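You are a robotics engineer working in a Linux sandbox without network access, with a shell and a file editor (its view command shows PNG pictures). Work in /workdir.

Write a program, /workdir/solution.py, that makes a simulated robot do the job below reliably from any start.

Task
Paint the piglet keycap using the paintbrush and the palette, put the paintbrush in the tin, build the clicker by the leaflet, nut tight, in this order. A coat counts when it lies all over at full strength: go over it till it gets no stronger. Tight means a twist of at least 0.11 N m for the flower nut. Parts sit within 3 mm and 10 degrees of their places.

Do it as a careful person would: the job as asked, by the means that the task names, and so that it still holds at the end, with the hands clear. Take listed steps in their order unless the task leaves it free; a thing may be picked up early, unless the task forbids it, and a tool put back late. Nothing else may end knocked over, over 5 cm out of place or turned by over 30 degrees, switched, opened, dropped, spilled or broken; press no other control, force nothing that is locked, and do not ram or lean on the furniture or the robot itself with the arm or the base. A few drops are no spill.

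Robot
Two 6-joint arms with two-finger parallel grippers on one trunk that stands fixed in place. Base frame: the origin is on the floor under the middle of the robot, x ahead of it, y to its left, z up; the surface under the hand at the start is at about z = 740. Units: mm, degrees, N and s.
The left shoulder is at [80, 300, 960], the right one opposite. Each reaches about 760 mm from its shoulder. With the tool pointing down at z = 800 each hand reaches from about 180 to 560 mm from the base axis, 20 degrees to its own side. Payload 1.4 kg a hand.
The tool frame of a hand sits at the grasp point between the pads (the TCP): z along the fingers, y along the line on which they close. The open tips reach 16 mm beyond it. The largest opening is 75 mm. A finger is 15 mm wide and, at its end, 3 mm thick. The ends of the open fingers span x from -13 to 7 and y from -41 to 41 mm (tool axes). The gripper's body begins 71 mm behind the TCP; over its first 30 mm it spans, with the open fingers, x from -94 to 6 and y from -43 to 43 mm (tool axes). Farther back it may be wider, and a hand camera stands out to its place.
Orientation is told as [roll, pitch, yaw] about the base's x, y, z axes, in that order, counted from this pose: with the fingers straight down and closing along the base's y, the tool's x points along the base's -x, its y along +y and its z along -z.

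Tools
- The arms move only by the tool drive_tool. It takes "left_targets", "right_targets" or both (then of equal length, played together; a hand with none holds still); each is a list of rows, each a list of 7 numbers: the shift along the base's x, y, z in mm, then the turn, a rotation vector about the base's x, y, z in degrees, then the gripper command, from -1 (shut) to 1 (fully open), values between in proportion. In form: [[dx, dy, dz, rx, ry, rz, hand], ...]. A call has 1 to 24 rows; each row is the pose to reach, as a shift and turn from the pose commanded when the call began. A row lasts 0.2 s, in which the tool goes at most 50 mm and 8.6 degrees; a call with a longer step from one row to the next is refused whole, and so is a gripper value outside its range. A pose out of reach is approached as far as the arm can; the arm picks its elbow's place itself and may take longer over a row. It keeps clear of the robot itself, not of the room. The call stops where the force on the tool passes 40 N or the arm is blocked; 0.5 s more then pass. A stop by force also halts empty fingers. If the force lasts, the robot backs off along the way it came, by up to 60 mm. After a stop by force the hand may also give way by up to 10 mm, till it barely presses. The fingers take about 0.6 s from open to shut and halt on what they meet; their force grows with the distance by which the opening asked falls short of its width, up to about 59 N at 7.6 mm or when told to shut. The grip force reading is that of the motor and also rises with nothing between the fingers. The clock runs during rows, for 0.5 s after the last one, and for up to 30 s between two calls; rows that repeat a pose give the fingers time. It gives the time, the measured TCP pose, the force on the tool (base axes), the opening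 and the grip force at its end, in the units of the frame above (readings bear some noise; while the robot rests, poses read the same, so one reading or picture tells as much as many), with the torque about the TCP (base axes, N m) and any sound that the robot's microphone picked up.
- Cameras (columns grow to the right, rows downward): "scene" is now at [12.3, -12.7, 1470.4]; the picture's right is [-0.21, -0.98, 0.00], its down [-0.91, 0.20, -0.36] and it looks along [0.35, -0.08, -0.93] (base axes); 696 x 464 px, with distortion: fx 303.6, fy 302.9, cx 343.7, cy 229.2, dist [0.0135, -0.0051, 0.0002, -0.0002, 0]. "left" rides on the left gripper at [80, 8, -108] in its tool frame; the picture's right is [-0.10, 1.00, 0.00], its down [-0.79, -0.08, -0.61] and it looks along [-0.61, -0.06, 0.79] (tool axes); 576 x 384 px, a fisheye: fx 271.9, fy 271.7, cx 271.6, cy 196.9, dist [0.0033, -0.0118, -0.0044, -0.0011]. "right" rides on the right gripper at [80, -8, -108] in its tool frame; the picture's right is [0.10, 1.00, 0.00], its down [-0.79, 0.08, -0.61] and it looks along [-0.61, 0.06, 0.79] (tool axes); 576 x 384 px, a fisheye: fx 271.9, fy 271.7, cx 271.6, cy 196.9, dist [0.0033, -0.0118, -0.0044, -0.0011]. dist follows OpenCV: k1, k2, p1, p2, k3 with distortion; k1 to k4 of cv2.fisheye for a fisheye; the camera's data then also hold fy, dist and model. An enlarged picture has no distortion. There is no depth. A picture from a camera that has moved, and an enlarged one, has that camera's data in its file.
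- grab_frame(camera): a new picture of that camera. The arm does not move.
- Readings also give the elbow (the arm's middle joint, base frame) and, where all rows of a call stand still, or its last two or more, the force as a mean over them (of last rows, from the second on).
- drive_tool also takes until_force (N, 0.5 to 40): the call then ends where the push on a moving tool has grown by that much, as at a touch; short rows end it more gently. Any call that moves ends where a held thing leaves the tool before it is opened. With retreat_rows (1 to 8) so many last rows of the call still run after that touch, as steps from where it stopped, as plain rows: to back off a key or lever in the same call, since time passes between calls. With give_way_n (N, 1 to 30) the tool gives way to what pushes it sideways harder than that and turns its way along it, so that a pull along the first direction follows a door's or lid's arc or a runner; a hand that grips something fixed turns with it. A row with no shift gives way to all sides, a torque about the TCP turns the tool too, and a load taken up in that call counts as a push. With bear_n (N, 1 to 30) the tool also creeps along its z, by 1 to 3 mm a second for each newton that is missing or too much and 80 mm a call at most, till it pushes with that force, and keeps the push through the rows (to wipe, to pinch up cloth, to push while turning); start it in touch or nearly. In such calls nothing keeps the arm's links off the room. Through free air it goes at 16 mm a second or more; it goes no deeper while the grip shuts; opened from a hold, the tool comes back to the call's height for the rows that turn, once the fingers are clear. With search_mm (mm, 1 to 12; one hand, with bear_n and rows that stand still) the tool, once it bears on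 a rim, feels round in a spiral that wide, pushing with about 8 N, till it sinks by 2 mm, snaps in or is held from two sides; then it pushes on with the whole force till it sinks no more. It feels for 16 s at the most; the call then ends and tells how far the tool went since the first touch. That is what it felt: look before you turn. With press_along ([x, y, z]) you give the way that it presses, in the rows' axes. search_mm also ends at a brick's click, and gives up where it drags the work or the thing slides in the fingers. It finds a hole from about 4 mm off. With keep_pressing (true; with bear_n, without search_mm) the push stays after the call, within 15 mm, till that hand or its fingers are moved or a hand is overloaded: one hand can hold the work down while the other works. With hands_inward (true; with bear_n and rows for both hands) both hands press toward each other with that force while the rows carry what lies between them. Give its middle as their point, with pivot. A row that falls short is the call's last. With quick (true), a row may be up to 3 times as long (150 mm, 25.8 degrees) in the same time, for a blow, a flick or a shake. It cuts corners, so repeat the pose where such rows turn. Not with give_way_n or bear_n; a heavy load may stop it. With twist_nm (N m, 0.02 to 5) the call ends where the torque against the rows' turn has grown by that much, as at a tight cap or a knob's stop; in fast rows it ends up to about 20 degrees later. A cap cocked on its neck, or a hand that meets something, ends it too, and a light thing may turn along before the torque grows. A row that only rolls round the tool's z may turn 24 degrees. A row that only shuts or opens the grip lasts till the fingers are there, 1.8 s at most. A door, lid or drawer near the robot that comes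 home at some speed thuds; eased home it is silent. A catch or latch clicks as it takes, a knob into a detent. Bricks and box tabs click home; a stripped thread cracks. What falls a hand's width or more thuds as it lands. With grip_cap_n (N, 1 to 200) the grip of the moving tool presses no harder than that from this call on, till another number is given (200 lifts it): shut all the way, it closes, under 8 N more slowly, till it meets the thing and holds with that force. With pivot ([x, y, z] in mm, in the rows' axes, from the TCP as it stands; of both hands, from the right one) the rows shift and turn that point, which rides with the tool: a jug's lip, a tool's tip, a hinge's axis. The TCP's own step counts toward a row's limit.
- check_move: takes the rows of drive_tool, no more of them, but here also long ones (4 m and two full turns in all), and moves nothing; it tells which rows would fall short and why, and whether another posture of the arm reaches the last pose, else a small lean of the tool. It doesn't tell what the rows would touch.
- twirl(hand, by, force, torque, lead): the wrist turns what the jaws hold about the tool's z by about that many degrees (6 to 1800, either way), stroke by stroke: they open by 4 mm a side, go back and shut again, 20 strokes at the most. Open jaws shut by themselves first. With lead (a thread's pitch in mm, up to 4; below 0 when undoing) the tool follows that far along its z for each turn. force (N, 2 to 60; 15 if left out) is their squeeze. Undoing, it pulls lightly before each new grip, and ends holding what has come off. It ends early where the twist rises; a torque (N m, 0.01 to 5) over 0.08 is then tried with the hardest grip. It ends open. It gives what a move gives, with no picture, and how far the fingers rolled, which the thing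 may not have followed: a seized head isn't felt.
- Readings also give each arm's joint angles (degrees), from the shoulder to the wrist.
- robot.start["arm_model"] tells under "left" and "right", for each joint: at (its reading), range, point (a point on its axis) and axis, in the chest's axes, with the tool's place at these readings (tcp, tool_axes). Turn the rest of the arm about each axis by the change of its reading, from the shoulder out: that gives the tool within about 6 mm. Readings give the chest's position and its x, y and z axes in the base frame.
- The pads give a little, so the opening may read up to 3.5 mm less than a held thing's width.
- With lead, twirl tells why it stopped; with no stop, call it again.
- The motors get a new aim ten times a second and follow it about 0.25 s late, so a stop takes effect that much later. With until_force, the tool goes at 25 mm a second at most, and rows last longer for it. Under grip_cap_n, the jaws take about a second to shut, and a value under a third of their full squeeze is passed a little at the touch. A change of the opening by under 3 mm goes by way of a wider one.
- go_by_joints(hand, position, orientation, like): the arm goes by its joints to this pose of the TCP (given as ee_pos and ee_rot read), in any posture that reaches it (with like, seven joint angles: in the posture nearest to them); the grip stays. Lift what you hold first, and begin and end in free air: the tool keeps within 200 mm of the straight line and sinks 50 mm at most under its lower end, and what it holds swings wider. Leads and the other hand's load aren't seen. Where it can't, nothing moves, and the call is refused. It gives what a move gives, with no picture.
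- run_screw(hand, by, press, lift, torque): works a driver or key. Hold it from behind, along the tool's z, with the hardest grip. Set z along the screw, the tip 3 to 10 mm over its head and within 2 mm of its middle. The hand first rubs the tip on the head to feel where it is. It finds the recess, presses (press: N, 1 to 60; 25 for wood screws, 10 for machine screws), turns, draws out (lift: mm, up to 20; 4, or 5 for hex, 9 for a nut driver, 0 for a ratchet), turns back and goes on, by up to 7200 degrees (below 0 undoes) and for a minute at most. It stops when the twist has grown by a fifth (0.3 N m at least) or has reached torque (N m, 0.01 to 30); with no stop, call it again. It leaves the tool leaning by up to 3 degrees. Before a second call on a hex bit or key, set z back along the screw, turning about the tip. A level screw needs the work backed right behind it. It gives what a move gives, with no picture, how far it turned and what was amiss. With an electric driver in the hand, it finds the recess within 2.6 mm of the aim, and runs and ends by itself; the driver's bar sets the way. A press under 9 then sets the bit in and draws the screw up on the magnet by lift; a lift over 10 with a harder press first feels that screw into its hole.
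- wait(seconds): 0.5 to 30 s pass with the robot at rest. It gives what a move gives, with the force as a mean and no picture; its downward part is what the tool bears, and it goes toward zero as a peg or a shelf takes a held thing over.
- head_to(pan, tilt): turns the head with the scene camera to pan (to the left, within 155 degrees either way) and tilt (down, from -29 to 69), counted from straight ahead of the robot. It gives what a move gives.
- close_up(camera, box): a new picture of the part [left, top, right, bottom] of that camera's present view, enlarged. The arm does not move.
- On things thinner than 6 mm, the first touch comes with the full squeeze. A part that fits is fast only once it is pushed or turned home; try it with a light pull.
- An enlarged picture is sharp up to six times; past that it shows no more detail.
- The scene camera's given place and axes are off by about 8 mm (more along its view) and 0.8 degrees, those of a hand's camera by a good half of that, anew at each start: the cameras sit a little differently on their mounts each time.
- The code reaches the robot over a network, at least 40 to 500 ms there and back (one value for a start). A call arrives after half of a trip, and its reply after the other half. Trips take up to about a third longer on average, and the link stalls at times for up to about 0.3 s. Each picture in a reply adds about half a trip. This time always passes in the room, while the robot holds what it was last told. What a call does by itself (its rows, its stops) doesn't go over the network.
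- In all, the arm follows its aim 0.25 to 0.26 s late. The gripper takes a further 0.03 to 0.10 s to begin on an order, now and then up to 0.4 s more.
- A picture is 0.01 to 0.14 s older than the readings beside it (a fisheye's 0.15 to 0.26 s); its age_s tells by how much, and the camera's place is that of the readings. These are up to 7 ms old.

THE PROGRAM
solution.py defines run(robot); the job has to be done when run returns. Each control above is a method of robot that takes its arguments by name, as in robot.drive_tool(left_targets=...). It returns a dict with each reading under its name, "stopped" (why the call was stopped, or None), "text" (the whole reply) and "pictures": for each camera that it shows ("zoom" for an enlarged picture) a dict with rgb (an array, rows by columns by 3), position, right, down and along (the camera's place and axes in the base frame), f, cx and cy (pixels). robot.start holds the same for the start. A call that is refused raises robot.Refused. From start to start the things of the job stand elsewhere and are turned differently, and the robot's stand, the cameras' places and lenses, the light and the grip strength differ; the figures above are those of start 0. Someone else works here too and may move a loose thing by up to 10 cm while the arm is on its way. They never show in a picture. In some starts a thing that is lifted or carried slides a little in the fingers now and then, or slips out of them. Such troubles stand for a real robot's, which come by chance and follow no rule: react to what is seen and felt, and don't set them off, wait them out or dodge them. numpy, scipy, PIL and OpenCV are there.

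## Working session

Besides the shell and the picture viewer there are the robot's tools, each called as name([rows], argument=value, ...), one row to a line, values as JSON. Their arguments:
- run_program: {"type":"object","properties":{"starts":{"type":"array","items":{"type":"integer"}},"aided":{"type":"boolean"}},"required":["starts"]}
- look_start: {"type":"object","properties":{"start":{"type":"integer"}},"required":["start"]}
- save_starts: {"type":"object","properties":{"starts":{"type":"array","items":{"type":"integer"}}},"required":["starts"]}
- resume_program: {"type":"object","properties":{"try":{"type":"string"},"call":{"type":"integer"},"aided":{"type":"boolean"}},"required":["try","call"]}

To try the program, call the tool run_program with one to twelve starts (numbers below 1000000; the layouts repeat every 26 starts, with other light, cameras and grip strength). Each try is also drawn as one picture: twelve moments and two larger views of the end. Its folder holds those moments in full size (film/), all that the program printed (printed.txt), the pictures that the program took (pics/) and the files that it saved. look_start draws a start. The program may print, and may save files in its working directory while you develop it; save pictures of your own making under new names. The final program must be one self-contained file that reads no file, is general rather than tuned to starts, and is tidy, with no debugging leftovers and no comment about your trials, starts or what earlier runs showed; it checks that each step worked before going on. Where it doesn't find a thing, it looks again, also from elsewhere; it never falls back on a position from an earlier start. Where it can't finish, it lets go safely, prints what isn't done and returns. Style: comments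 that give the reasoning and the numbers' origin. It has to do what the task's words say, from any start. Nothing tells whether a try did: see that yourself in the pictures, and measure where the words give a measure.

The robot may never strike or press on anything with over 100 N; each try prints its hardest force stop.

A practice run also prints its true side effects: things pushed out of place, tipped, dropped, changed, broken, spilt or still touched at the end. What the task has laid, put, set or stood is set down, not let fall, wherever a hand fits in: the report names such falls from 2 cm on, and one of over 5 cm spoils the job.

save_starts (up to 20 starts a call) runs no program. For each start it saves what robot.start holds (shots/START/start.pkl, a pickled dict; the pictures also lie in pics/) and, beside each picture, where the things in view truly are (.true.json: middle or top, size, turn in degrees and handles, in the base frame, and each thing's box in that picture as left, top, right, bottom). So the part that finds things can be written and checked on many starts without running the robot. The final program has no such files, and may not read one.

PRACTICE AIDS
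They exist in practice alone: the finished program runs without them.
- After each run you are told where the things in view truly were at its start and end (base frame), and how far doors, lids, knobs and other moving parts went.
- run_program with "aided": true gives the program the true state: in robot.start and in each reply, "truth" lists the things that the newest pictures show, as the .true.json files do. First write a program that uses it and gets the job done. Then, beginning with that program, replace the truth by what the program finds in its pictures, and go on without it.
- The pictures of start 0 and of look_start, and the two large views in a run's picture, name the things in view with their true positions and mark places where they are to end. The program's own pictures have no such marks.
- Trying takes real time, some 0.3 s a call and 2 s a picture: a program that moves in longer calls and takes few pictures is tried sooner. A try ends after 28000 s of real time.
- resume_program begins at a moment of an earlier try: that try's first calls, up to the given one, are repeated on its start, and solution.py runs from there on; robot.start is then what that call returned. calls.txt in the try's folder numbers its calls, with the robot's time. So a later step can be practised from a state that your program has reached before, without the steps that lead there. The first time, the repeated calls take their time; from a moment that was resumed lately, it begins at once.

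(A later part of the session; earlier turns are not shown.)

run_program(starts=[100,101,102,103,104,105,106,107,108,109,110,111], aided=true)

```text
start 100: the program ran to its end; ended at 1260 s after 689 calls; force stops 0; side effects: none; picture: runs/059_start100/film.png
truly, at the start (base frame, mm): paintbrush middle [434.0, -300.0, 762.0], turned -1.0 degrees; piglet keycap middle [382.0, 51.0, 747.0], turned -93.0 degrees; palette middle [515.0, -276.0, 745.0], turned -97.0 degrees; tin top [339.0, -380.0, 744.0], turned -91.0 degrees; clicker base middle [372.0, -50.0, 759.0], turned 19.0 degrees; clicker cover middle [514.0, 164.0, 744.0], turned 86.0 degrees; flower nut middle [452.0, 197.0, 747.0], turned -87.0 degrees; hen keycap middle [354.0, 224.0, 747.0], turned -170.0 degrees; cow keycap middle [524.0, 1.0, 747.0], turned -9.0 degrees; panda keycap middle [361.0, 127.0, 747.0], turned -119.0 degrees; brush rest middle [435.0, -305.0, 752.0], turned -91.0 degrees; tin middle [339.0, -380.0, 749.0], turned -91.0 degrees; second switch stem middle [334.0, -63.0, 774.0], slid to -0.0 (shut 0.0, open 3.0); first switch stem middle [298.0, -76.0, 774.0], slid to -0.0 (shut 0.0, open 3.0); third switch stem middle [370.0, -51.0, 774.0], slid to -0.0 (shut 0.0, open 3.0); fourth switch stem middle [406.0, -38.0, 774.0], slid to -0.0 (shut 0.0, open 3.0)
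truly, at the end (base frame, mm): paintbrush middle [335.0, -379.0, 749.0], turned -1.0 degrees; piglet keycap middle [403.0, 73.0, 781.0], turned 61.0 degrees; palette middle [515.0, -275.0, 745.0], turned -97.0 degrees; tin top [336.0, -379.0, 744.0], turned -91.0 degrees; clicker base middle [386.0, 41.0, 759.0], turned 61.0 degrees; clicker cover middle [386.0, 42.0, 762.0], turned 61.0 degrees; flower nut middle [427.0, 115.0, 774.0], turned 152.0 degrees; hen keycap middle [347.0, -27.0, 781.0], turned 61.0 degrees; cow keycap middle [366.0, 6.0, 781.0], turned 61.0 degrees; panda keycap middle [385.0, 40.0, 781.0], turned 61.0 degrees; tin middle [336.0, -379.0, 749.0], turned -91.0 degrees; brush rest middle [435.0, -305.0, 752.0], turned -92.0 degrees
truly, parts that move: second switch stem slides from 0 (shut) to 3 (open) mm: -0 at the start, -0 to 3 on the way, -0 at the end; first switch stem slides from 0 (shut) to 3 (open) mm: -0 at the start, -0 to 3 on the way, -0 at the end; third switch stem slides from 0 (shut) to 3 (open) mm: -0 at the start, -0 to 3 on the way, -0 at the end; fourth switch stem slides from 0 (shut) to 3 (open) mm: -0 at the start, -0 to 3 on the way, -0 at the end
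Done.

start 101: the program ran to its end; ended at 1388 s after 772 calls; force stops 2, the hardest at 40 N; side effects: none; picture: runs/059_start101/film.png
truly, at the start (base frame, mm): paintbrush middle [412.0, -391.0, 762.0], turned -2.0 degrees; piglet keycap middle [360.0, -69.0, 747.0], turned -110.0 degrees; palette middle [501.0, -342.0, 745.0], turned -103.0 degrees; tin top [323.0, -372.0, 744.0], turned -81.0 degrees; clicker base middle [433.0, -163.0, 759.0], turned -161.0 degrees; clicker cover middle [516.0, 102.0, 744.0], turned -94.0 degrees; flower nut middle [371.0, 156.0, 747.0], turned 166.0 degrees; hen keycap middle [437.0, 39.0, 747.0], turned 116.0 degrees; cow keycap middle [453.0, -53.0, 747.0], turned -25.0 degrees; panda keycap middle [290.0, -63.0, 747.0], turned 159.0 degrees; fourth switch stem middle [399.0, -175.0, 774.0], slid to -0.0 (shut 0.0, open 3.0); brush rest middle [413.0, -396.0, 752.0], turned -92.0 degrees; tin middle [323.0, -372.0, 749.0], turned -81.0 degrees; third switch stem middle [435.0, -162.0, 774.0], slid to -0.0 (shut 0.0, open 3.0); second switch stem middle [471.0, -150.0, 774.0], slid to -0.0 (shut 0.0, open 3.0); first switch stem middle [507.0, -138.0, 774.0], slid to -0.0 (shut 0.0, open 3.0)
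truly, at the end (base frame, mm): paintbrush middle [322.0, -371.0, 749.0], turned 8.0 degrees; piglet keycap middle [365.0, -112.0, 781.0], turned -90.0 degrees; palette middle [502.0, -342.0, 745.0], turned -103.0 degrees; tin top [323.0, -372.0, 744.0], turned -81.0 degrees; clicker base middle [365.0, -76.0, 759.0], turned -90.0 degrees; clicker cover middle [365.0, -77.0, 762.0], turned -90.0 degrees; flower nut middle [365.0, -161.0, 774.0], turned 98.0 degrees; hen keycap middle [365.0, 2.0, 781.0], turned -90.0 degrees; cow keycap middle [365.0, -36.0, 781.0], turned -90.0 degrees; panda keycap middle [365.0, -74.0, 781.0], turned -90.0 degrees; tin middle [323.0, -372.0, 749.0], turned -81.0 degrees; brush rest middle [413.0, -393.0, 752.0], turned -92.0 degrees; fourth switch stem middle [365.0, -112.0, 774.0], slid to -0.0 (shut 0.0, open 3.0)
truly, parts that move: fourth switch stem slides from 0 (shut) to 3 (open) mm: -0 at the start, -0 to 3 on the way, -0 at the end; third switch stem slides from 0 (shut) to 3 (open) mm: -0 at the start, -0 to 3 on the way, -0 at the end; second switch stem slides from 0 (shut) to 3 (open) mm: -0 at the start, -0 to 3 on the way, -0 at the end; first switch stem slides from 0 (shut) to 3 (open) mm: -0 at the start, -0 to 3 on the way, -0 at the end
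click the hen on: the left arm was stopped: stopped in row 11 (left hand): the force on the tool passed its limit at 40 N (the readings are from after the stop); the commanded pose is now the measured one
click the hen on: the left arm was stopped: stopped in row 11 (left hand): the force on the tool passed its limit at 40 N (the readings are from after the stop); the commanded pose is now the measured one
Done.

start 102: the program ran to its end; ended at 1391 s after 788 calls; force stops 0; side effects: none; picture: runs/059_start102/film.png
truly, at the start (base frame, mm): paintbrush middle [456.0, -296.0, 762.0], turned 18.0 degrees; piglet keycap middle [518.0, 20.0, 747.0], turned -109.0 degrees; palette middle [555.0, -361.0, 745.0], turned 87.0 degrees; tin top [360.0, -299.0, 744.0], turned -94.0 degrees; clicker base middle [418.0, -126.0, 759.0], turned 0.0 degrees; clicker cover middle [676.0, 233.0, 744.0], turned -160.0 degrees; flower nut middle [572.0, 336.0, 747.0], turned -76.0 degrees; hen keycap middle [451.0, 178.0, 747.0], turned 170.0 degrees; cow keycap middle [572.0, -26.0, 747.0], turned 168.0 degrees; panda keycap middle [402.0, 242.0, 747.0], turned 90.0 degrees; tin middle [360.0, -299.0, 749.0], turned -94.0 degrees; brush rest middle [458.0, -300.0, 752.0], turned -72.0 degrees; second switch stem middle [378.0, -126.0, 774.0], slid to -0.0 (shut 0.0, open 3.0); third switch stem middle [416.0, -126.0, 774.0], slid to -0.0 (shut 0.0, open 3.0); first switch stem middle [340.0, -127.0, 774.0], slid to -0.0 (shut 0.0, open 3.0); fourth switch stem middle [454.0, -126.0, 774.0], slid to -0.0 (shut 0.0, open 3.0)
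truly, at the end (base frame, mm): paintbrush middle [359.0, -301.0, 749.0], turned -4.0 degrees; piglet keycap middle [436.0, 42.0, 781.0], turned 43.0 degrees; palette middle [555.0, -361.0, 745.0], turned 87.0 degrees; tin top [360.0, -299.0, 744.0], turned -94.0 degrees; clicker base middle [410.0, 17.0, 759.0], turned 44.0 degrees; clicker cover middle [410.0, 16.0, 762.0], turned 44.0 degrees; flower nut middle [471.0, 76.0, 774.0], turned -149.0 degrees; hen keycap middle [353.0, -37.0, 781.0], turned 44.0 degrees; cow keycap middle [381.0, -11.0, 781.0], turned 44.0 degrees; panda keycap middle [408.0, 15.0, 781.0], turned 44.0 degrees; tin middle [360.0, -299.0, 749.0], turned -94.0 degrees; brush rest middle [457.0, -301.0, 752.0], turned -72.0 degrees
truly, parts that move: second switch stem slides from 0 (shut) to 3 (open) mm: -0 at the start, -0 to 3 on the way, -0 at the end; third switch stem slides from 0 (shut) to 3 (open) mm: -0 at the start, -0 to 3 on the way, -0 at the end; first switch stem slides from 0 (shut) to 3 (open) mm: -0 at the start, -0 to 3 on the way, -0 at the end; fourth switch stem slides from 0 (shut) to 3 (open) mm: -0 at the start, -0 to 3 on the way, -0 at the end
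put the cover on: the cover has caught on the switches
put the cover on: the cover has caught on the switches
put the cover on: the cover has caught on the switches
Done.

start 103: the program ran to its end; ended at 1314 s after 702 calls; force stops 0; side effects: none; picture: runs/059_start103/film.png
truly, at the start (base frame, mm): paintbrush middle [385.0, -336.0, 762.0], turned 28.0 degrees; piglet keycap middle [383.0, 106.0, 747.0], turned -23.0 degrees; palette middle [410.0, -93.0, 745.0], turned -26.0 degrees; tin top [267.0, -255.0, 744.0], turned -94.0 degrees; clicker base middle [306.0, 28.0, 759.0], turned -169.0 degrees; clicker cover middle [473.0, 226.0, 744.0], turned -80.0 degrees; flower nut middle [343.0, 368.0, 747.0], turned -42.0 degrees; hen keycap middle [350.0, 240.0, 747.0], turned 10.0 degrees; cow keycap middle [361.0, 183.0, 747.0], turned -88.0 degrees; panda keycap middle [299.0, 140.0, 747.0], turned 128.0 degrees; brush rest middle [387.0, -340.0, 752.0], turned -62.0 degrees; tin middle [267.0, -255.0, 749.0], turned -94.0 degrees; first switch stem middle [383.0, 42.0, 774.0], slid to -0.0 (shut 0.0, open 3.0); second switch stem middle [345.0, 35.0, 774.0], slid to -0.0 (shut 0.0, open 3.0); third switch stem middle [308.0, 28.0, 774.0], slid to -0.0 (shut 0.0, open 3.0); fourth switch stem middle [271.0, 21.0, 774.0], slid to -0.0 (shut 0.0, open 3.0)
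truly, at the end (base frame, mm): paintbrush middle [260.0, -253.0, 748.0], turned 174.0 degrees; piglet keycap middle [341.0, 36.0, 781.0], turned 60.0 degrees; palette middle [410.0, -93.0, 745.0], turned -26.0 degrees; tin top [263.0, -255.0, 744.0], turned -95.0 degrees; clicker base middle [323.0, 5.0, 759.0], turned 60.0 degrees; clicker cover middle [323.0, 5.0, 762.0], turned 60.0 degrees; flower nut middle [365.0, 79.0, 774.0], turned -109.0 degrees; hen keycap middle [285.0, -63.0, 781.0], turned 60.0 degrees; cow keycap middle [303.0, -30.0, 781.0], turned 60.0 degrees; panda keycap middle [322.0, 3.0, 781.0], turned 60.0 degrees; brush rest middle [387.0, -339.0, 752.0], turned -62.0 degrees; tin middle [263.0, -255.0, 749.0], turned -95.0 degrees
truly, parts that move: first switch stem slides from 0 (shut) to 3 (open) mm: -0 at the start, -0 to 3 on the way, -0 at the end; second switch stem slides from 0 (shut) to 3 (open) mm: -0 at the start, -0 to -0 on the way, -0 at the end; third switch stem slides from 0 (shut) to 3 (open) mm: -0 at the start, -0 to 3 on the way, -0 at the end; fourth switch stem slides from 0 (shut) to 3 (open) mm: -0 at the start, -0 to -0 on the way, -0 at the end
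Done.

start 104: the program ran to its end; ended at 1422 s after 716 calls; force stops 0; side effects: none; picture: runs/059_start104/film.png
truly, at the start (base frame, mm): paintbrush middle [310.0, -308.0, 762.0], turned 2.0 degrees; piglet keycap middle [246.0, 120.0, 747.0], turned -40.0 degrees; palette middle [400.0, -224.0, 745.0], turned -104.0 degrees; tin top [229.0, -242.0, 744.0], turned -94.0 degrees; clicker base middle [275.0, -48.0, 759.0], turned -4.0 degrees; clicker cover middle [512.0, 285.0, 744.0], turned 163.0 degrees; flower nut middle [244.0, 279.0, 747.0], turned 67.0 degrees; hen keycap middle [354.0, 281.0, 747.0], turned 106.0 degrees; cow keycap middle [388.0, 50.0, 747.0], turned -85.0 degrees; panda keycap middle [209.0, 194.0, 747.0], turned -91.0 degrees; brush rest middle [311.0, -313.0, 752.0], turned -88.0 degrees; tin middle [229.0, -242.0, 749.0], turned -94.0 degrees; fourth switch stem middle [311.0, -50.0, 774.0], slid to -0.0 (shut 0.0, open 3.0); third switch stem middle [273.0, -48.0, 774.0], slid to -0.0 (shut 0.0, open 3.0); leaflet middle [582.0, -49.0, 873.0], turned -90.0 degrees; second switch stem middle [235.0, -45.0, 774.0], slid to -0.0 (shut 0.0, open 3.0)
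truly, at the end (base frame, mm): paintbrush middle [229.0, -241.0, 749.0], turned 176.0 degrees; piglet keycap middle [350.0, 125.0, 781.0], turned 59.0 degrees; palette middle [401.0, -223.0, 745.0], turned -104.0 degrees; tin top [230.0, -242.0, 744.0], turned -94.0 degrees; clicker base middle [332.0, 94.0, 759.0], turned 59.0 degrees; clicker cover middle [331.0, 94.0, 762.0], turned 59.0 degrees; flower nut middle [375.0, 167.0, 774.0], turned 88.0 degrees; hen keycap middle [291.0, 27.0, 781.0], turned 60.0 degrees; cow keycap middle [311.0, 60.0, 781.0], turned 59.0 degrees; panda keycap middle [330.0, 93.0, 781.0], turned 60.0 degrees; brush rest middle [311.0, -313.0, 752.0], turned -88.0 degrees; tin middle [230.0, -242.0, 749.0], turned -94.0 degrees; fourth switch stem middle [350.0, 125.0, 774.0], slid to -0.0 (shut 0.0, open 3.0)
truly, parts that move: fourth switch stem slides from 0 (shut) to 3 (open) mm: -0 at the start, -0 to 3 on the way, -0 at the end; third switch stem slides from 0 (shut) to 3 (open) mm: -0 at the start, -0 to 3 on the way, -0 at the end; second switch stem slides from 0 (shut) to 3 (open) mm: -0 at the start, -0 to -0 on the way, -0 at the end; first switch stem slides from 0 (shut) to 3 (open) mm: -0 at the start, -0 to 3 on the way, -0 at the end
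Done.

start 105: the program ran to its end; ended at 1356 s after 719 calls; force stops 0; side effects: none; picture: runs/059_start105/film.png
truly, at the start (base frame, mm): paintbrush middle [353.0, -355.0, 762.0], turned 16.0 degrees; piglet keycap middle [329.0, -52.0, 747.0], turned 47.0 degrees; palette middle [516.0, -421.0, 745.0], turned -159.0 degrees; tin top [255.0, -383.0, 744.0], turned -93.0 degrees; clicker base middle [305.0, -182.0, 759.0], turned -162.0 degrees; clicker cover middle [481.0, 221.0, 744.0], turned -111.0 degrees; flower nut middle [344.0, 238.0, 747.0], turned -98.0 degrees; hen keycap middle [376.0, 126.0, 747.0], turned -151.0 degrees; cow keycap middle [449.0, -48.0, 747.0], turned -8.0 degrees; panda keycap middle [364.0, 24.0, 747.0], turned 21.0 degrees; brush rest middle [355.0, -360.0, 752.0], turned -74.0 degrees; second switch stem middle [343.0, -170.0, 774.0], slid to -0.0 (shut 0.0, open 3.0); first switch stem middle [379.0, -158.0, 774.0], slid to -0.0 (shut 0.0, open 3.0); third switch stem middle [307.0, -181.0, 774.0], slid to -0.0 (shut 0.0, open 3.0); fourth switch stem middle [271.0, -193.0, 774.0], slid to -0.0 (shut 0.0, open 3.0); tin middle [255.0, -383.0, 749.0], turned -93.0 degrees
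truly, at the end (base frame, mm): paintbrush middle [252.0, -384.0, 749.0], turned -3.0 degrees; piglet keycap middle [272.0, 51.0, 781.0], turned 119.0 degrees; palette middle [516.0, -421.0, 745.0], turned -159.0 degrees; tin top [253.0, -382.0, 744.0], turned -93.0 degrees; clicker base middle [289.0, 19.0, 759.0], turned 119.0 degrees; clicker cover middle [289.0, 19.0, 762.0], turned 119.0 degrees; flower nut middle [248.0, 93.0, 774.0], turned 169.0 degrees; hen keycap middle [327.0, -49.0, 781.0], turned 119.0 degrees; cow keycap middle [309.0, -16.0, 781.0], turned 119.0 degrees; panda keycap middle [290.0, 17.0, 781.0], turned 119.0 degrees; tin middle [253.0, -382.0, 749.0], turned -93.0 degrees; brush rest middle [355.0, -360.0, 752.0], turned -74.0 degrees
truly, parts that move: second switch stem slides from 0 (shut) to 3 (open) mm: -0 at the start, -0 to 3 on the way, -0 at the end; first switch stem slides from 0 (shut) to 3 (open) mm: -0 at the start, -0 to 3 on the way, -0 at the end; third switch stem slides from 0 (shut) to 3 (open) mm: -0 at the start, -0 to 3 on the way, -0 at the end; fourth switch stem slides from 0 (shut) to 3 (open) mm: -0 at the start, -0 to 3 on the way, -0 at the end
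Done.

start 106: the program ran to its end; ended at 1243 s after 691 calls; force stops 0; side effects: none; picture: runs/059_start106/film.png
truly, at the start (base frame, mm): paintbrush middle [410.0, -324.0, 762.0], turned 4.0 degrees; piglet keycap middle [424.0, 61.0, 747.0], turned 139.0 degrees; palette middle [499.0, -232.0, 745.0], turned -78.0 degrees; tin top [333.0, -280.0, 744.0], turned -91.0 degrees; clicker base middle [403.0, -66.0, 759.0], turned -12.0 degrees; clicker cover middle [561.0, 159.0, 744.0], turned -66.0 degrees; flower nut middle [343.0, 375.0, 747.0], turned 132.0 degrees; hen keycap middle [344.0, 172.0, 747.0], turned 43.0 degrees; cow keycap middle [460.0, 128.0, 747.0], turned 118.0 degrees; panda keycap middle [278.0, 217.0, 747.0], turned 95.0 degrees; brush rest middle [411.0, -329.0, 752.0], turned -86.0 degrees; tin middle [333.0, -280.0, 749.0], turned -91.0 degrees; fourth switch stem middle [438.0, -73.0, 774.0], slid to -0.0 (shut 0.0, open 3.0); third switch stem middle [401.0, -66.0, 774.0], slid to -0.0 (shut 0.0, open 3.0); second switch stem middle [364.0, -58.0, 774.0], slid to -0.0 (shut 0.0, open 3.0); first switch stem middle [327.0, -50.0, 774.0], slid to -0.0 (shut 0.0, open 3.0)
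truly, at the end (base frame, mm): paintbrush middle [338.0, -281.0, 749.0], turned -1.0 degrees; piglet keycap middle [392.0, 19.0, 781.0], turned -44.0 degrees; palette middle [500.0, -232.0, 745.0], turned -78.0 degrees; tin top [337.0, -280.0, 744.0], turned -91.0 degrees; clicker base middle [366.0, 44.0, 759.0], turned -44.0 degrees; clicker cover middle [366.0, 44.0, 762.0], turned -44.0 degrees; flower nut middle [427.0, -15.0, 774.0], turned 54.0 degrees; hen keycap middle [309.0, 98.0, 781.0], turned -44.0 degrees; cow keycap middle [337.0, 72.0, 781.0], turned -44.0 degrees; panda keycap middle [364.0, 45.0, 781.0], turned -44.0 degrees; brush rest middle [411.0, -329.0, 752.0], turned -86.0 degrees; tin middle [337.0, -280.0, 749.0], turned -91.0 degrees
truly, parts that move: fourth switch stem slides from 0 (shut) to 3 (open) mm: -0 at the start, -0 to 3 on the way, -0 at the end; third switch stem slides from 0 (shut) to 3 (open) mm: -0 at the start, -0 to 3 on the way, -0 at the end; second switch stem slides from 0 (shut) to 3 (open) mm: -0 at the start, -0 to 3 on the way, -0 at the end; first switch stem slides from 0 (shut) to 3 (open) mm: -0 at the start, -0 to 3 on the way, -0 at the end
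Done.

start 107: the program ran to its end; ended at 1533 s after 832 calls; force stops 0; side effects: none; picture: runs/059_start107/film.png
truly, at the start (base frame, mm): paintbrush middle [467.0, -361.0, 762.0], turned 2.0 degrees; piglet keycap middle [428.0, -91.0, 747.0], turned -21.0 degrees; palette middle [560.0, -393.0, 745.0], turned -75.0 degrees; tin top [363.0, -374.0, 744.0], turned -96.0 degrees; clicker base middle [518.0, -135.0, 759.0], turned -90.0 degrees; clicker cover middle [351.0, 198.0, 744.0], turned -86.0 degrees; flower nut middle [577.0, 255.0, 747.0], turned 70.0 degrees; hen keycap middle [478.0, 66.0, 747.0], turned 9.0 degrees; cow keycap middle [514.0, 130.0, 747.0], turned 158.0 degrees; panda keycap middle [423.0, 174.0, 747.0], turned -71.0 degrees; tin middle [363.0, -374.0, 749.0], turned -96.0 degrees; brush rest middle [468.0, -366.0, 752.0], turned -88.0 degrees; fourth switch stem middle [518.0, -171.0, 774.0], slid to -0.0 (shut 0.0, open 3.0); third switch stem middle [518.0, -133.0, 774.0], slid to -0.0 (shut 0.0, open 3.0); second switch stem middle [518.0, -95.0, 774.0], slid to -0.0 (shut 0.0, open 3.0); first switch stem middle [518.0, -57.0, 774.0], slid to -0.0 (shut 0.0, open 3.0)
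truly, at the end (base frame, mm): paintbrush middle [357.0, -375.0, 749.0], turned -6.0 degrees; piglet keycap middle [386.0, -98.0, 781.0], turned -120.0 degrees; palette middle [561.0, -394.0, 745.0], turned -75.0 degrees; tin top [360.0, -373.0, 744.0], turned -95.0 degrees; clicker base middle [404.0, -67.0, 759.0], turned -120.0 degrees; clicker cover middle [404.0, -66.0, 762.0], turned -120.0 degrees; flower nut middle [361.0, -140.0, 774.0], turned -15.0 degrees; hen keycap middle [443.0, 1.0, 781.0], turned -120.0 degrees; cow keycap middle [424.0, -32.0, 781.0], turned -120.0 degrees; panda keycap middle [405.0, -65.0, 781.0], turned -120.0 degrees; tin middle [360.0, -373.0, 749.0], turned -95.0 degrees; brush rest middle [467.0, -366.0, 752.0], turned -88.0 degrees
truly, parts that move: fourth switch stem slides from 0 (shut) to 3 (open) mm: -0 at the start, -0 to 3 on the way, -0 at the end; third switch stem slides from 0 (shut) to 3 (open) mm: -0 at the start, -0 to 3 on the way, -0 at the end; second switch stem slides from 0 (shut) to 3 (open) mm: -0 at the start, -0 to 3 on the way, -0 at the end; first switch stem slides from 0 (shut) to 3 (open) mm: -0 at the start, -0 to 3 on the way, -0 at the end
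Done.

start 108: the program ran to its end; ended at 1267 s after 673 calls; force stops 0; side effects: none; picture: runs/059_start108/film.png
truly, at the start (base frame, mm): paintbrush middle [314.0, -168.0, 762.0], turned 1.0 degrees; piglet keycap middle [324.0, 124.0, 747.0], turned -7.0 degrees; palette middle [475.0, -348.0, 745.0], turned -119.0 degrees; tin top [209.0, -276.0, 744.0], turned -94.0 degrees; clicker base middle [387.0, 115.0, 759.0], turned 91.0 degrees; clicker cover middle [494.0, 345.0, 744.0], turned -45.0 degrees; flower nut middle [294.0, 281.0, 747.0], turned -115.0 degrees; hen keycap middle [259.0, 354.0, 747.0], turned -61.0 degrees; cow keycap middle [258.0, 155.0, 747.0], turned 86.0 degrees; panda keycap middle [301.0, 225.0, 747.0], turned 153.0 degrees; fourth switch stem middle [386.0, 151.0, 774.0], slid to -0.0 (shut 0.0, open 3.0); brush rest middle [315.0, -173.0, 752.0], turned -89.0 degrees; third switch stem middle [387.0, 113.0, 774.0], slid to -0.0 (shut 0.0, open 3.0); tin middle [209.0, -276.0, 749.0], turned -94.0 degrees; second switch stem middle [388.0, 75.0, 774.0], slid to -0.0 (shut 0.0, open 3.0); first switch stem middle [389.0, 37.0, 774.0], slid to -0.0 (shut 0.0, open 3.0)
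truly, at the end (base frame, mm): paintbrush middle [195.0, -274.0, 749.0], turned -8.0 degrees; piglet keycap middle [349.0, 151.0, 781.0], turned 59.0 degrees; palette middle [475.0, -348.0, 745.0], turned -120.0 degrees; tin top [214.0, -276.0, 744.0], turned -97.0 degrees; clicker base middle [330.0, 120.0, 759.0], turned 59.0 degrees; clicker cover middle [330.0, 119.0, 762.0], turned 59.0 degrees; flower nut middle [374.0, 193.0, 774.0], turned 109.0 degrees; hen keycap middle [290.0, 53.0, 781.0], turned 59.0 degrees; cow keycap middle [309.0, 86.0, 781.0], turned 59.0 degrees; panda keycap middle [329.0, 118.0, 781.0], turned 58.0 degrees; tin middle [214.0, -276.0, 749.0], turned -97.0 degrees; brush rest middle [315.0, -173.0, 752.0], turned -89.0 degrees; fourth switch stem middle [349.0, 151.0, 774.0], slid to -0.0 (shut 0.0, open 3.0)
truly, parts that move: fourth switch stem slides from 0 (shut) to 3 (open) mm: -0 at the start, -0 to 3 on the way, -0 at the end; third switch stem slides from 0 (shut) to 3 (open) mm: -0 at the start, -0 to 3 on the way, -0 at the end; second switch stem slides from 0 (shut) to 3 (open) mm: -0 at the start, -0 to 3 on the way, -0 at the end; first switch stem slides from 0 (shut) to 3 (open) mm: -0 at the start, -0 to 3 on the way, -0 at the end; light switch rocker turns from -7 (shut) to 7 (open) degrees: 7 at the start, 7 to 7 on the way, 7 at the end
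Done.

start 109: the program ran to its end; ended at 1281 s after 673 calls; force stops 0; side effects: none; picture: runs/059_start109/film.png
truly, at the start (base frame, mm): paintbrush middle [372.0, -278.0, 762.0], turned 0.0 degrees; piglet keycap middle [279.0, -13.0, 747.0], turned 9.0 degrees; palette middle [459.0, -279.0, 745.0], turned -91.0 degrees; tin top [281.0, -339.0, 744.0], turned -91.0 degrees; clicker base middle [469.0, -83.0, 759.0], turned 89.0 degrees; clicker cover middle [524.0, 248.0, 744.0], turned -110.0 degrees; flower nut middle [327.0, 358.0, 747.0], turned 71.0 degrees; hen keycap middle [303.0, 181.0, 747.0], turned -12.0 degrees; cow keycap middle [423.0, 168.0, 747.0], turned -74.0 degrees; panda keycap middle [298.0, 127.0, 747.0], turned 141.0 degrees; brush rest middle [372.0, -283.0, 752.0], turned -90.0 degrees; tin middle [281.0, -339.0, 749.0], turned -91.0 degrees; first switch stem middle [468.0, -161.0, 774.0], slid to -0.0 (shut 0.0, open 3.0); second switch stem middle [468.0, -123.0, 774.0], slid to -0.0 (shut 0.0, open 3.0); third switch stem middle [469.0, -85.0, 774.0], slid to -0.0 (shut 0.0, open 3.0); fourth switch stem middle [470.0, -47.0, 774.0], slid to -0.0 (shut 0.0, open 3.0)
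truly, at the end (base frame, mm): paintbrush middle [273.0, -342.0, 748.0], turned 0.0 degrees; piglet keycap middle [407.0, 41.0, 781.0], turned 57.0 degrees; palette middle [459.0, -279.0, 745.0], turned -91.0 degrees; tin top [276.0, -338.0, 744.0], turned -90.0 degrees; clicker base middle [387.0, 11.0, 759.0], turned 57.0 degrees; clicker cover middle [387.0, 10.0, 762.0], turned 57.0 degrees; flower nut middle [434.0, 82.0, 774.0], turned 38.0 degrees; hen keycap middle [345.0, -55.0, 781.0], turned 57.0 degrees; cow keycap middle [366.0, -23.0, 781.0], turned 57.0 degrees; panda keycap middle [386.0, 9.0, 781.0], turned 57.0 degrees; tin middle [276.0, -338.0, 749.0], turned -90.0 degrees; brush rest middle [372.0, -283.0, 752.0], turned -90.0 degrees
truly, parts that move: first switch stem slides from 0 (shut) to 3 (open) mm: -0 at the start, -0 to 3 on the way, -0 at the end; second switch stem slides from 0 (shut) to 3 (open) mm: -0 at the start, -0 to 3 on the way, -0 at the end; third switch stem slides from 0 (shut) to 3 (open) mm: -0 at the start, -0 to 3 on the way, -0 at the end; fourth switch stem slides from 0 (shut) to 3 (open) mm: -0 at the start, -0 to 3 on the way, -0 at the end
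Done.

start 110: the program ran to its end; ended at 1412 s after 753 calls; force stops 0; side effects: none; picture: runs/059_start110/film.png
truly, at the start (base frame, mm): paintbrush middle [463.0, -365.0, 762.0], turned 21.0 degrees; piglet keycap middle [418.0, -96.0, 747.0], turned -7.0 degrees; palette middle [586.0, -434.0, 745.0], turned -78.0 degrees; tin top [345.0, -375.0, 744.0], turned -89.0 degrees; clicker base middle [491.0, -196.0, 759.0], turned -1.0 degrees; clicker cover middle [677.0, 180.0, 744.0], turned 159.0 degrees; flower nut middle [394.0, 106.0, 747.0], turned 21.0 degrees; hen keycap middle [539.0, 77.0, 747.0], turned 46.0 degrees; cow keycap middle [488.0, -74.0, 747.0], turned 18.0 degrees; panda keycap middle [455.0, 95.0, 747.0], turned -42.0 degrees; first switch stem middle [413.0, -195.0, 774.0], slid to -0.0 (shut 0.0, open 3.0); second switch stem middle [451.0, -196.0, 774.0], slid to -0.0 (shut 0.0, open 3.0); tin middle [345.0, -375.0, 749.0], turned -89.0 degrees; brush rest middle [466.0, -370.0, 752.0], turned -69.0 degrees; third switch stem middle [489.0, -196.0, 774.0], slid to -0.0 (shut 0.0, open 3.0); fourth switch stem middle [527.0, -196.0, 774.0], slid to -0.0 (shut 0.0, open 3.0)
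truly, at the end (base frame, mm): paintbrush middle [343.0, -375.0, 749.0], turned 1.0 degrees; piglet keycap middle [368.0, -67.0, 781.0], turned -121.0 degrees; palette middle [586.0, -434.0, 745.0], turned -79.0 degrees; tin top [347.0, -373.0, 744.0], turned -89.0 degrees; clicker base middle [386.0, -36.0, 759.0], turned -120.0 degrees; clicker cover middle [386.0, -36.0, 762.0], turned -121.0 degrees; flower nut middle [343.0, -109.0, 774.0], turned 177.0 degrees; hen keycap middle [426.0, 31.0, 781.0], turned -121.0 degrees; cow keycap middle [406.0, -1.0, 781.0], turned -120.0 degrees; panda keycap middle [387.0, -34.0, 781.0], turned -120.0 degrees; tin middle [347.0, -373.0, 749.0], turned -89.0 degrees; brush rest middle [465.0, -369.0, 752.0], turned -69.0 degrees
truly, parts that move: first switch stem slides from 0 (shut) to 3 (open) mm: -0 at the start, -0 to 3 on the way, -0 at the end; second switch stem slides from 0 (shut) to 3 (open) mm: -0 at the start, -0 to 3 on the way, -0 at the end; third switch stem slides from 0 (shut) to 3 (open) mm: -0 at the start, -0 to 3 on the way, -0 at the end; fourth switch stem slides from 0 (shut) to 3 (open) mm: -0 at the start, -0 to 3 on the way, -0 at the end
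Done.

start 111: the program ran to its end; ended at 1589 s after 705 calls; force stops 0; side effects: none; picture: runs/059_start111/film.png
truly, at the start (base frame, mm): paintbrush middle [364.0, -377.0, 762.0], turned 14.0 degrees; piglet keycap middle [310.0, -27.0, 747.0], turned -87.0 degrees; palette middle [464.0, -335.0, 745.0], turned 92.0 degrees; tin top [264.0, -359.0, 744.0], turned -98.0 degrees; clicker base middle [400.0, -63.0, 759.0], turned 75.0 degrees; clicker cover middle [581.0, 197.0, 744.0], turned -26.0 degrees; flower nut middle [331.0, 243.0, 747.0], turned 142.0 degrees; hen keycap middle [423.0, 163.0, 747.0], turned -48.0 degrees; cow keycap middle [320.0, 104.0, 747.0], turned 125.0 degrees; panda keycap middle [315.0, 22.0, 747.0], turned 4.0 degrees; brush rest middle [365.0, -382.0, 752.0], turned -76.0 degrees; first switch stem middle [380.0, -139.0, 774.0], slid to -0.0 (shut 0.0, open 3.0); tin middle [264.0, -359.0, 749.0], turned -98.0 degrees; second switch stem middle [390.0, -102.0, 774.0], slid to -0.0 (shut 0.0, open 3.0); third switch stem middle [399.0, -65.0, 774.0], slid to -0.0 (shut 0.0, open 3.0); leaflet middle [623.0, -138.0, 873.0], turned -91.0 degrees
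truly, at the end (base frame, mm): paintbrush middle [257.0, -357.0, 749.0], turned -9.0 degrees; piglet keycap middle [418.0, 50.0, 781.0], turned 60.0 degrees; palette middle [464.0, -336.0, 745.0], turned 92.0 degrees; tin top [260.0, -358.0, 744.0], turned -98.0 degrees; clicker base middle [399.0, 19.0, 759.0], turned 60.0 degrees; clicker cover middle [400.0, 19.0, 762.0], turned 60.0 degrees; flower nut middle [442.0, 92.0, 774.0], turned 21.0 degrees; hen keycap middle [360.0, -49.0, 781.0], turned 60.0 degrees; cow keycap middle [379.0, -16.0, 781.0], turned 60.0 degrees; panda keycap middle [398.0, 17.0, 781.0], turned 60.0 degrees; brush rest middle [365.0, -382.0, 752.0], turned -76.0 degrees; tin middle [260.0, -358.0, 749.0], turned -98.0 degrees
truly, parts that move: first switch stem slides from 0 (shut) to 3 (open) mm: -0 at the start, -0 to 3 on the way, -0 at the end; second switch stem slides from 0 (shut) to 3 (open) mm: -0 at the start, -0 to 3 on the way, -0 at the end; third switch stem slides from 0 (shut) to 3 (open) mm: -0 at the start, -0 to 3 on the way, -0 at the end; fourth switch stem slides from 0 (shut) to 3 (open) mm: -0 at the start, -0 to 3 on the way, -0 at the end
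Done.
```

```bash
cd /workdir; awk '/STEP click the hen/{f=1} /STEP click the cow/{f=0} f' runs/059_start101/log.txt | grep -v 'truth \(tin\|pal\|leaf\|cow\|panda\|piglet\)' | cut -c1-230 | sed -n '1,200p' | grep -v "left joints allow" | awk '/   >/{last=$0; if ($0 ~ /stopped/) print; next} {print}' | head -70
```

```text
[591 1067] STEP click the hen on 
[591 1067] relay hen -inf 21.20 [440.  40. 740.   0.   0.   0.] ('left', Grasp(width=29, height=7, tip=2, x=0, yaw=270, lean=-15)) 
[592 1068] route right 0 0 0.60 
[593 1074] route left 0 15 1.00 
[596 1079] see left hen share 0.83 seen 1.00 chi 1 [-1.94  0.13  0.78  0.07  0.15 -0.04] [0.11 0.15 0.29 0.22 0.28 0.16] #225
[598 1082] see left hen share 0.88 seen 1.00 chi 1 [-0.28 -0.03  0.09  0.14  0.03 -0.03] [0.11 0.14 0.27 0.21 0.24 0.15] #226
[600 1086] at grasp left hen [  0.     2.57  18.91 -11.77 -11.77 -89.44] [ 0.64  1.18  1.4  -0.41  0.24 -0.18] 
[603 1089] in hand left hen 0.86 201 [-0.08  1.45  0.19  0.08  0.59  0.08] [0.06 0.14 0.11 0.14 0.22 0.19] [ -2.91  -0.08 -16.68  11.39  12.3   89.59] #227
[603 1089] route left 0 15 1.00 
[605 1094] in hand left hen 0.72 168 [ 0.09  0.31  0.24  0.29 -0.13  0.03] [0.06 0.15 0.11 0.14 0.23 0.19] [ -3.15   0.01 -16.36  11.72  12.43  89.58] #228
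[610 1101] see left hen share 0.75 seen 1.00 chi 1 [-0.06 -0.12  0.45  0.03  0.18 -0.09] [0.11 0.18 0.29 0.21 0.25 0.16] #229
[610 1101] route left 0 0 0.76 
[612 1105] see left hen share 0.83 seen 1.00 chi 1 [ 0.57  0.16  0.   -0.3  -0.01 -0.19] [0.15 0.11 0.28 0.27 0.23 0.19] #230
[614 1107] see left hen share 0.87 seen 1.00 chi 1 [ 0.13 -0.63  0.32 -0.07 -0.1   0.1 ] [0.15 0.11 0.27 0.26 0.23 0.2 ] #231
[616 1111] at grasp left hen [ -2.57   0.    18.91   0.   -15.     0.  ] [-0.42 -0.26 -0.65  0.2  -0.17 -0.28] 
[619 1114] in hand left hen 0.86 195 [ 0.98  0.04  0.09  0.03  0.27 -0.33] [0.14 0.07 0.11 0.28 0.16 0.32] [ -2.64   0.04 -19.13  -0.02  15.27  -0.33] #232
[619 1114] route left 0 50 1.00 
[621 1119] see left base share 0.59 seen 0.47 chi 10 [-1.24 -2.08  0.79 -0.71  0.66  0.12] [0.36 0.22 0.37 0.41 0.2  0.11] #233
[623 1120] in hand left hen 0.76 172 [-0.44  0.09  0.3   0.11  0.21  0.22] [0.18 0.09 0.13 0.35 0.19 0.4 ] [ -2.99   0.12 -18.7    0.1   15.49  -0.16] #234
[624 1120] see left base share 0.54 seen 0.52 chi 3 [ 0.75  0.11 -0.65  0.16 -0.13  0.22] [0.34 0.22 0.33 0.49 0.21 0.11] #235
[625 1123] hover hen [-0.34 -0.04 44.93 -0.    0.1  -0.21] 
[625 1123]   truth hen [366.0, -2.0, 791.0] -91.00 1 [784.0, 799.0] | est 
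[625 1123]   truth base [366.0, -78.0, 759.0] -90.00 0 [740.0, 778.0] | est [362.24 -78.69 -90.12]
[626 1127] height [ 1.26  1.43 37.21  0.19 -0.1  -0.16] 
[626 1127] pressed hen False 0 
[628 1130] route left 0 15 1.00 
[630 1132] see left base share 0.59 seen 0.49 chi 22 [ 0.55 -1.77  0.83 -0.62  0.39 -0.47] [0.33 0.2  0.34 0.36 0.19 0.11] #236
[632 1134] in hand left hen 0.76 170 [-0.05  0.06  0.1   0.01 -0.02  0.08] [0.15 0.08 0.12 0.33 0.17 0.36] [ -2.99   0.18 -18.59   0.11  15.46  -0.08] #237
[633 1134] see left base share 0.57 seen 0.52 chi 7 [ 1.23 -0.43 -0.69 -0.19 -0.38  0.14] [0.32 0.22 0.32 0.49 0.2  0.11] #238
[635 1138] hover hen [-0.1   0.19 44.89  0.03  0.07  0.24] 
[635 1138]   truth hen [367.0, -1.0, 791.0] -90.00 1 [784.0, 799.0] | est 
[635 1138]   truth base [366.0, -78.0, 759.0] -90.00 0 [740.0, 778.0] | est [363.18 -77.48 -89.85]
[636 1141]    > drive l 17 [0.1, -0.1, -35.1, 0.0, 0.0, 0.0, -1.0]  => [366.4, -3.9, 793.7] [2.8, -14.9, -92.2] F [0.6, -0.5, 0.0] T [-0.03, 0.06, -0.01] w 28.20 57.10 stopped in row 11 (left hand): the force on the tool passed it
[636 1141] TROUBLE click the hen on the left arm was stopped: stopped in row 11 (left hand): the force on the tool passed its limit at 40 N (the readings are from after the stop); the commanded pose is now the measured one 
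[637 1142] STEP click the hen on 
[637 1142] route left 0 15 1.00 
[639 1144] see left base share 0.56 seen 0.48 chi 9 [-0.45  1.23  0.34 -0.37  0.23 -0.19] [0.4  0.23 0.39 0.43 0.22 0.11] #239
[641 1146] in hand left hen 0.77 175 [ 0.09 -0.04  0.21  0.02 -0.01 -0.02] [0.15 0.07 0.11 0.3  0.17 0.34] [ -2.83   0.14 -18.41   0.12  15.45  -0.11] #240
[642 1146] see left base share 0.57 seen 0.52 chi 2 [ 0.67 -0.27 -0.55 -0.3  -0.29  0.15] [0.45 0.27 0.37 0.58 0.25 0.12] #241
[645 1152] hover hen [ 0.21  0.32 46.18 -0.14  0.04 -0.05] 
[645 1152]   truth hen [367.0, -1.0, 793.0] -90.00 1 [785.0, 800.0] | est 
[645 1152]   truth base [366.0, -77.0, 759.0] -90.00 0 [740.0, 778.0] | est [362.21 -77.42 -89.81]
[646 1156] height [ 1.17  1.16 37.36  0.04 -0.26  0.  ] 
[646 1156] pressed hen False 0 
[648 1160] route left 0 15 1.00 
[650 1162] see left base share 0.54 seen 0.48 chi 6 [-0.93  0.6   0.55 -0.31  0.27 -0.1 ] [0.39 0.23 0.37 0.44 0.22 0.11] #242
[652 1163] in hand left hen 0.76 173 [-0.06 -0.03 -0.01 -0.04  0.1   0.03] [0.18 0.08 0.13 0.34 0.19 0.38] [ -2.89   0.11 -18.4    0.08  15.55  -0.07] #243
[653 1163] see left base share 0.56 seen 0.52 chi 4 [ 0.92 -0.63 -0.52 -0.46 -0.26  0.06] [0.35 0.22 0.33 0.45 0.21 0.11] #244
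[656 1169] hover hen [ 0.23  0.45 44.32  0.07  0.13 -0.18] 
[656 1169]   truth hen [367.0, 0.0, 791.0] -90.00 1 [783.0, 798.0] | est 
[656 1169]   truth base [366.0, -77.0, 759.0] -90.00 0 [740.0, 778.0] | est [361.85 -77.38 -89.77]
[657 1172]    > drive l 17 [0.1, -0.2, -35.0, 0.0, 0.0, 0.0, -1.0]  => [364.7, -4.4, 793.2] [2.9, -15.0, -92.6] F [0.8, -0.2, 1.0] T [0.14, 0.07, 0.0] w 28.20 57.60 stopped in row 11 (left hand): the force on the tool passed its l
[657 1172] TROUBLE click the hen on the left arm was stopped: stopped in row 11 (left hand): the force on the tool passed its limit at 40 N (the readings are from after the stop); the commanded pose is now the measured one 
[658 1174] STEP click the hen on 
[658 1174] route left 0 15 1.00 
[660 1176] see left base share 0.56 seen 0.47 chi 9 [-0.18  0.48  0.61 -0.32  0.46 -0.34] [0.33 0.19 0.35 0.36 0.19 0.11] #245
[662 1177] in hand left hen 0.77 176 [ 0.11 -0.02  0.16 -0.01 -0.05 -0.  ] [0.16 0.08 0.12 0.32 0.18 0.36] [ -2.74   0.09 -18.27   0.07  15.5   -0.08] #246
[663 1177] see left base share 0.57 seen 0.51 chi 8 [ 1.01  0.13 -0.93 -0.01 -0.37  0.25] [0.31 0.22 0.31 0.48 0.2  0.11] #247
[665 1181] hover hen [ 0.34  0.38 46.01  0.05  0.01  0.26] 
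[665 1181]   truth hen [366.0, 0.0, 793.0] -90.00 1 [785.0, 800.0] | est 
[665 1181]   truth base [365.0, -76.0, 759.0] -90.00 0 [740.0, 778.0] | est [361.22 -76.73 -89.72]
[666 1185] height [-1.31 -1.01 30.77 -0.23  0.31  0.28] 
[666 1185] pressed hen True 0 
[669 1190] KEEP 4 call 669
[669 1190]   truth base [365.0, -76.0, 759.0] -90.00 0 [740.0, 778.0] | est [361.22 -76.73 -89.72]
```

```bash
cd /workdir; awk '/STEP put the cover/{f=1} /KEEP 7/{f=0} f' runs/059_start102/log.txt | grep -v '   >' | cut -c1-200 | head -90
```

```text
[403 663] STEP put the cover on 
[403 663] relay cover -6.29 14.89 [520. 260. 740.   0.   0. 120.] ('left', Grasp(width=44, height=4.5, tip=1, x=55, yaw=180, lean=-42)) 
[404 665] route right 0 15 1.00 
[406 672] route left 0 0 29.39 
[408 676] see left cover share 0.90 seen 1.00 chi 19 [-4.58  5.56  0.4   0.25 -0.1  -0.27] [0.21 0.11 0.27 0.37 0.16 0.1 ] #179
[410 679] see left cover share 0.89 seen 1.00 chi 8 [-0.97  1.14 -0.29 -0.04 -0.24 -0.08] [0.18 0.1  0.25 0.25 0.15 0.1 ] #180
[413 685] at grasp left cover [ 65.76  -0.    17.34  64.51  -0.   168.04] [-0.63 -0.49 -0.55  0.08 -0.07 -0.07] 
[416 688] in hand left cover 0.88 256 [ 1.49 -0.   -0.33 -0.26 -0.16 -0.05] [0.27 0.03 0.06 0.2  0.04 0.03] [ 34.82   0.   -56.39  64.7   -0.35 167.82] #181
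[416 688] route left 0 80 1.00 
[419 694] in hand left cover 0.92 270 [ 0.02  0.06 -0.05 -0.18 -0.06 -0.02] [0.3  0.04 0.06 0.22 0.04 0.03] [ 34.77  -0.06 -56.41  64.75  -0.6  167.71] #182
[424 701] see left cover share 0.91 seen 1.00 chi 5 [-0.25 -0.52  2.8   0.33  0.31 -0.12] [0.2  0.1  0.26 0.3  0.16 0.1 ] #183
[424 701] route left 0 0 5.96 
[426 703] see left cover share 0.89 seen 1.00 chi 4 [-0.32  1.84  1.35 -0.07  0.32  0.22] [0.2  0.16 0.42 1.06 0.27 0.12] #184
[428 705] see left cover share 0.90 seen 1.00 chi 1 [-0.06  0.43  0.11 -0.    0.13  0.02] [0.16 0.13 0.33 0.8  0.22 0.12] #185
[430 710] at grasp left cover [ 16.4   0.   16.6   0.   -0.  180. ] [ 0.81  0.27  0.68  0.01  0.05 -0.14] 
[433 713] in hand left cover 0.86 216 [-0.52  0.17 -0.03 -0.31  0.08 -0.03] [0.11 0.11 0.17 1.01 0.15 0.06] [ 17.06  -0.17 -15.99  -0.12  -0.48 179.97] #186
[433 713] route left 0 30 2.00 
[435 717] see left base share 0.81 seen 0.40 chi 12 [ 2.44  0.28 -0.63 -1.28 -0.24  0.41] [0.23 0.23 0.44 0.38 0.37 0.19] #187
[435 717] route left 0 0 2.00 
[437 719] see left base share 0.80 seen 0.37 chi 4 [-0.29  2.57 -0.97  0.95  0.01  0.3 ] [0.23 0.27 0.51 0.37 0.41 0.22] #188
[439 720] in hand left cover 0.90 227 [-0.1  -0.1   0.04  0.04  0.04  0.05] [0.11 0.11 0.16 0.99 0.15 0.06] [ 17.13  -0.1  -16.    -0.1   -0.49 179.95] #189
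[443 728] hover cover [ 0.07  0.37 42.99  0.01 -0.04 -0.12] 
[443 728]   truth cover [410.0, 11.0, 787.0] 44.00 0 [782.0, 792.0] | est 
[443 728]   truth base [410.0, 13.0, 759.0] 44.00 0 [740.0, 778.0] | est [397.64  19.33  45.07]
[445 732] in hand left cover 0.86 222 [ 0.19  0.02 -0.22  0.39 -1.59  0.01] [0.11 0.11 0.17 1.   0.15 0.06] [ 16.93  -0.11 -16.22   2.4    0.12 179.95] #190
[445 732] height [ 2.96 -2.78 32.66 -0.31 -2.53  0.08] 
[445 732]   truth cover [415.0, 11.0, 778.0] 44.00 3 [768.0, 789.0] | est 
[445 732]   truth base [410.0, 13.0, 759.0] 44.00 0 [740.0, 778.0] | est [397.64  19.33  45.07]
[447 735] in hand left cover 0.84 216 [ 0.02  0.03 -0.01  0.33 -0.07 -0.01] [0.11 0.11 0.16 1.01 0.14 0.06] [ 16.91  -0.14 -16.23   2.5    0.63 179.95] #191
[447 735] height [ 2.56 -2.98 30.7  -0.18 -2.38  0.09] 
[447 735]   truth cover [415.0, 11.0, 778.0] 44.00 3 [768.0, 789.0] | est 
[447 735]   truth base [410.0, 13.0, 759.0] 44.00 0 [740.0, 778.0] | est [397.64  19.33  45.07]
[447 735] TROUBLE put the cover on the cover has caught on the switches 
[450 740] STEP put the cover on 
[450 740] route left 0 0 2.00 
[452 742] see left base share 0.79 seen 0.38 chi 6 [ 0.37 -1.27  0.79 -0.97 -0.52 -0.07] [0.42 0.24 0.49 0.39 0.53 0.23] #192
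[452 742] route left 0 0 1.85 
[454 744] see left base share 0.78 seen 0.37 chi 4 [ 0.73  2.31 -0.99  0.87  0.13  0.33] [0.25 0.27 0.53 0.37 0.38 0.2 ] #193
[456 745] in hand left cover 0.88 229 [ 0.02 -0.06 -0.04 -0.66 -0.34  0.01] [0.11 0.11 0.17 0.97 0.15 0.05] [ 16.89  -0.1  -16.29   3.08  -0.4  179.91] #194
[459 751] hover cover [ 0.18 -0.17 42.58 -0.16 -0.05 -0.04] 
[459 751]   truth cover [411.0, 11.0, 787.0] 44.00 0 [782.0, 792.0] | est 
[459 751]   truth base [410.0, 13.0, 759.0] 44.00 0 [740.0, 778.0] | est [397.79  18.99  44.98]
[461 755] in hand left cover 0.89 236 [ 0.24  0.   -0.26  0.53 -1.8   0.03] [0.13 0.09 0.17 0.89 0.14 0.05] [ 16.64  -0.1  -16.54   5.9    0.44 179.89] #195
[461 755] height [ 1.33 -1.09 32.5  -0.04 -2.57  0.13] 
[461 755]   truth cover [413.0, 11.0, 778.0] 44.00 3 [768.0, 788.0] | est 
[461 755]   truth base [410.0, 13.0, 759.0] 44.00 0 [740.0, 778.0] | est [397.79  18.99  44.98]
[463 758] in hand left cover 0.90 241 [ 0.04 -0.   -0.03 -0.03 -0.45  0.  ] [0.12 0.09 0.16 0.84 0.13 0.05] [ 16.6   -0.1  -16.57   6.6    0.39 179.86] #196
[463 758] height [ 1.61 -1.76 30.75 -0.26 -2.49  0.18] 
[463 758]   truth cover [413.0, 11.0, 778.0] 44.00 3 [768.0, 788.0] | est 
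[463 758]   truth base [410.0, 13.0, 759.0] 44.00 0 [740.0, 778.0] | est [397.79  18.99  44.98]
[463 758] TROUBLE put the cover on the cover has caught on the switches 
[466 763] STEP put the cover on 
[466 763] route left 0 0 1.38 
[468 765] see left base share 0.75 seen 0.43 chi 9 [-1.32 -2.72  0.35 -1.02 -0.55 -0.18] [0.44 0.25 0.51 0.39 0.48 0.21] #197
[468 765] route left 0 0 1.22 
[470 766] see left base share 0.81 seen 0.34 chi 5 [ 1.62  2.75 -0.44  0.79 -0.14  0.21] [0.23 0.26 0.51 0.36 0.36 0.2 ] #198
[472 768] in hand left cover 0.82 230 [-0.02 -0.04 -0.08 -0.4  -0.34  0.01] [0.14 0.09 0.17 0.84 0.13 0.05] [ 16.62  -0.08 -16.7    7.19  -0.19 179.8 ] #199
[476 776] hover cover [-0.2  -0.19 44.01 -0.08  0.05 -0.19] 
[476 776]   truth cover [411.0, 11.0, 788.0] 44.00 0 [784.0, 793.0] | est 
[476 776]   truth base [411.0, 13.0, 759.0] 44.00 0 [740.0, 778.0] | est [398.12  18.97  44.81]
[478 780] in hand left cover 0.82 232 [ 0.27  0.04 -0.3   0.34 -2.04 -0.01] [0.15 0.09 0.17 0.8  0.12 0.06] [ 16.32  -0.12 -16.97  10.39   0.35 179.65] #200
[478 780] height [ 1.89 -2.93 32.65 -0.42 -2.82  0.26] 
[478 780]   truth cover [414.0, 10.0, 778.0] 44.00 3 [768.0, 789.0] | est 
[478 780]   truth base [411.0, 13.0, 759.0] 44.00 0 [740.0, 778.0] | est [398.12  18.97  44.81]
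[480 783] in hand left cover 0.84 238 [-0.02  0.   -0.04 -0.27 -0.22 -0.01] [0.15 0.09 0.17 0.8  0.12 0.06] [ 16.34  -0.12 -17.01  10.75  -0.07 179.61] #201
[480 783] height [ 1.56 -3.37 30.89 -0.78 -2.63  0.29] 
[480 783]   truth cover [415.0, 10.0, 778.0] 44.00 3 [768.0, 788.0] | est 
[480 783]   truth base [411.0, 13.0, 759.0] 44.00 0 [740.0, 778.0] | est [398.12  18.97  44.81]
[480 783] TROUBLE put the cover on the cover has caught on the switches 
[483 788] STEP put the cover on 
[483 788] route left 0 0 0.67 
[485 790] see left base share 0.75 seen 0.43 chi 8 [-0.2  -2.15  0.21 -0.9  -0.63 -0.04] [0.49 0.26 0.54 0.39 0.48 0.21] #202
[485 790] route left 0 0 0.74 
[487 792] see left base share 0.76 seen 0.39 chi 4 [ 0.98  2.49 -0.75  0.79 -0.27 -0.06] [0.23 0.25 0.45 0.35 0.35 0.2 ] #203
[489 793] in hand left cover 0.79 223 [-0.01 -0.   -0.03  0.22 -0.1   0.01] [0.15 0.1  0.17 0.92 0.13 0.06] [ 16.34  -0.13 -17.09  10.96   0.32 179.59] #204
[493 801] hover cover [-0.06 -0.44 43.2   0.07 -0.03 -0.03] 
[493 801]   truth cover [412.0, 12.0, 788.0] 44.00 0 [783.0, 792.0] | est 
[493 801]   truth base [411.0, 13.0, 759.0] 44.00 0 [740.0, 778.0] | est [398.38  18.98  44.78]
[495 805] in hand left cover 0.78 219 [ 0.26 -0.    0.17  0.33  0.06  0.  ] [0.18 0.09 0.19 0.86 0.13 0.05] [ 16.11  -0.13 -16.89  10.87   0.84 179.62] #205
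[495 805] height [-0.02  0.94 19.58  0.6   0.02 -0.04] 
[495 805]   truth cover [411.0, 13.0, 764.0] 44.00 0 [759.0, 769.0] | est 
[495 805]   truth base [411.0, 13.0, 759.0] 44.00 0 [740.0, 778.0] | est [398.38  18.98  44.78]
[498 808] part left cover 0.81 261 [ 0.2   0.91  0.91  0.05 -0.   -0.06] #206
[498 808]   truth cover [411.0, 13.0, 762.0] 44.00 0 [758.0, 767.0] | est 
[498 808]   truth base [411.0, 13.0, 759.0] 44.00 0 [740.0, 778.0] | est [398.38  18.98  44.78]
```

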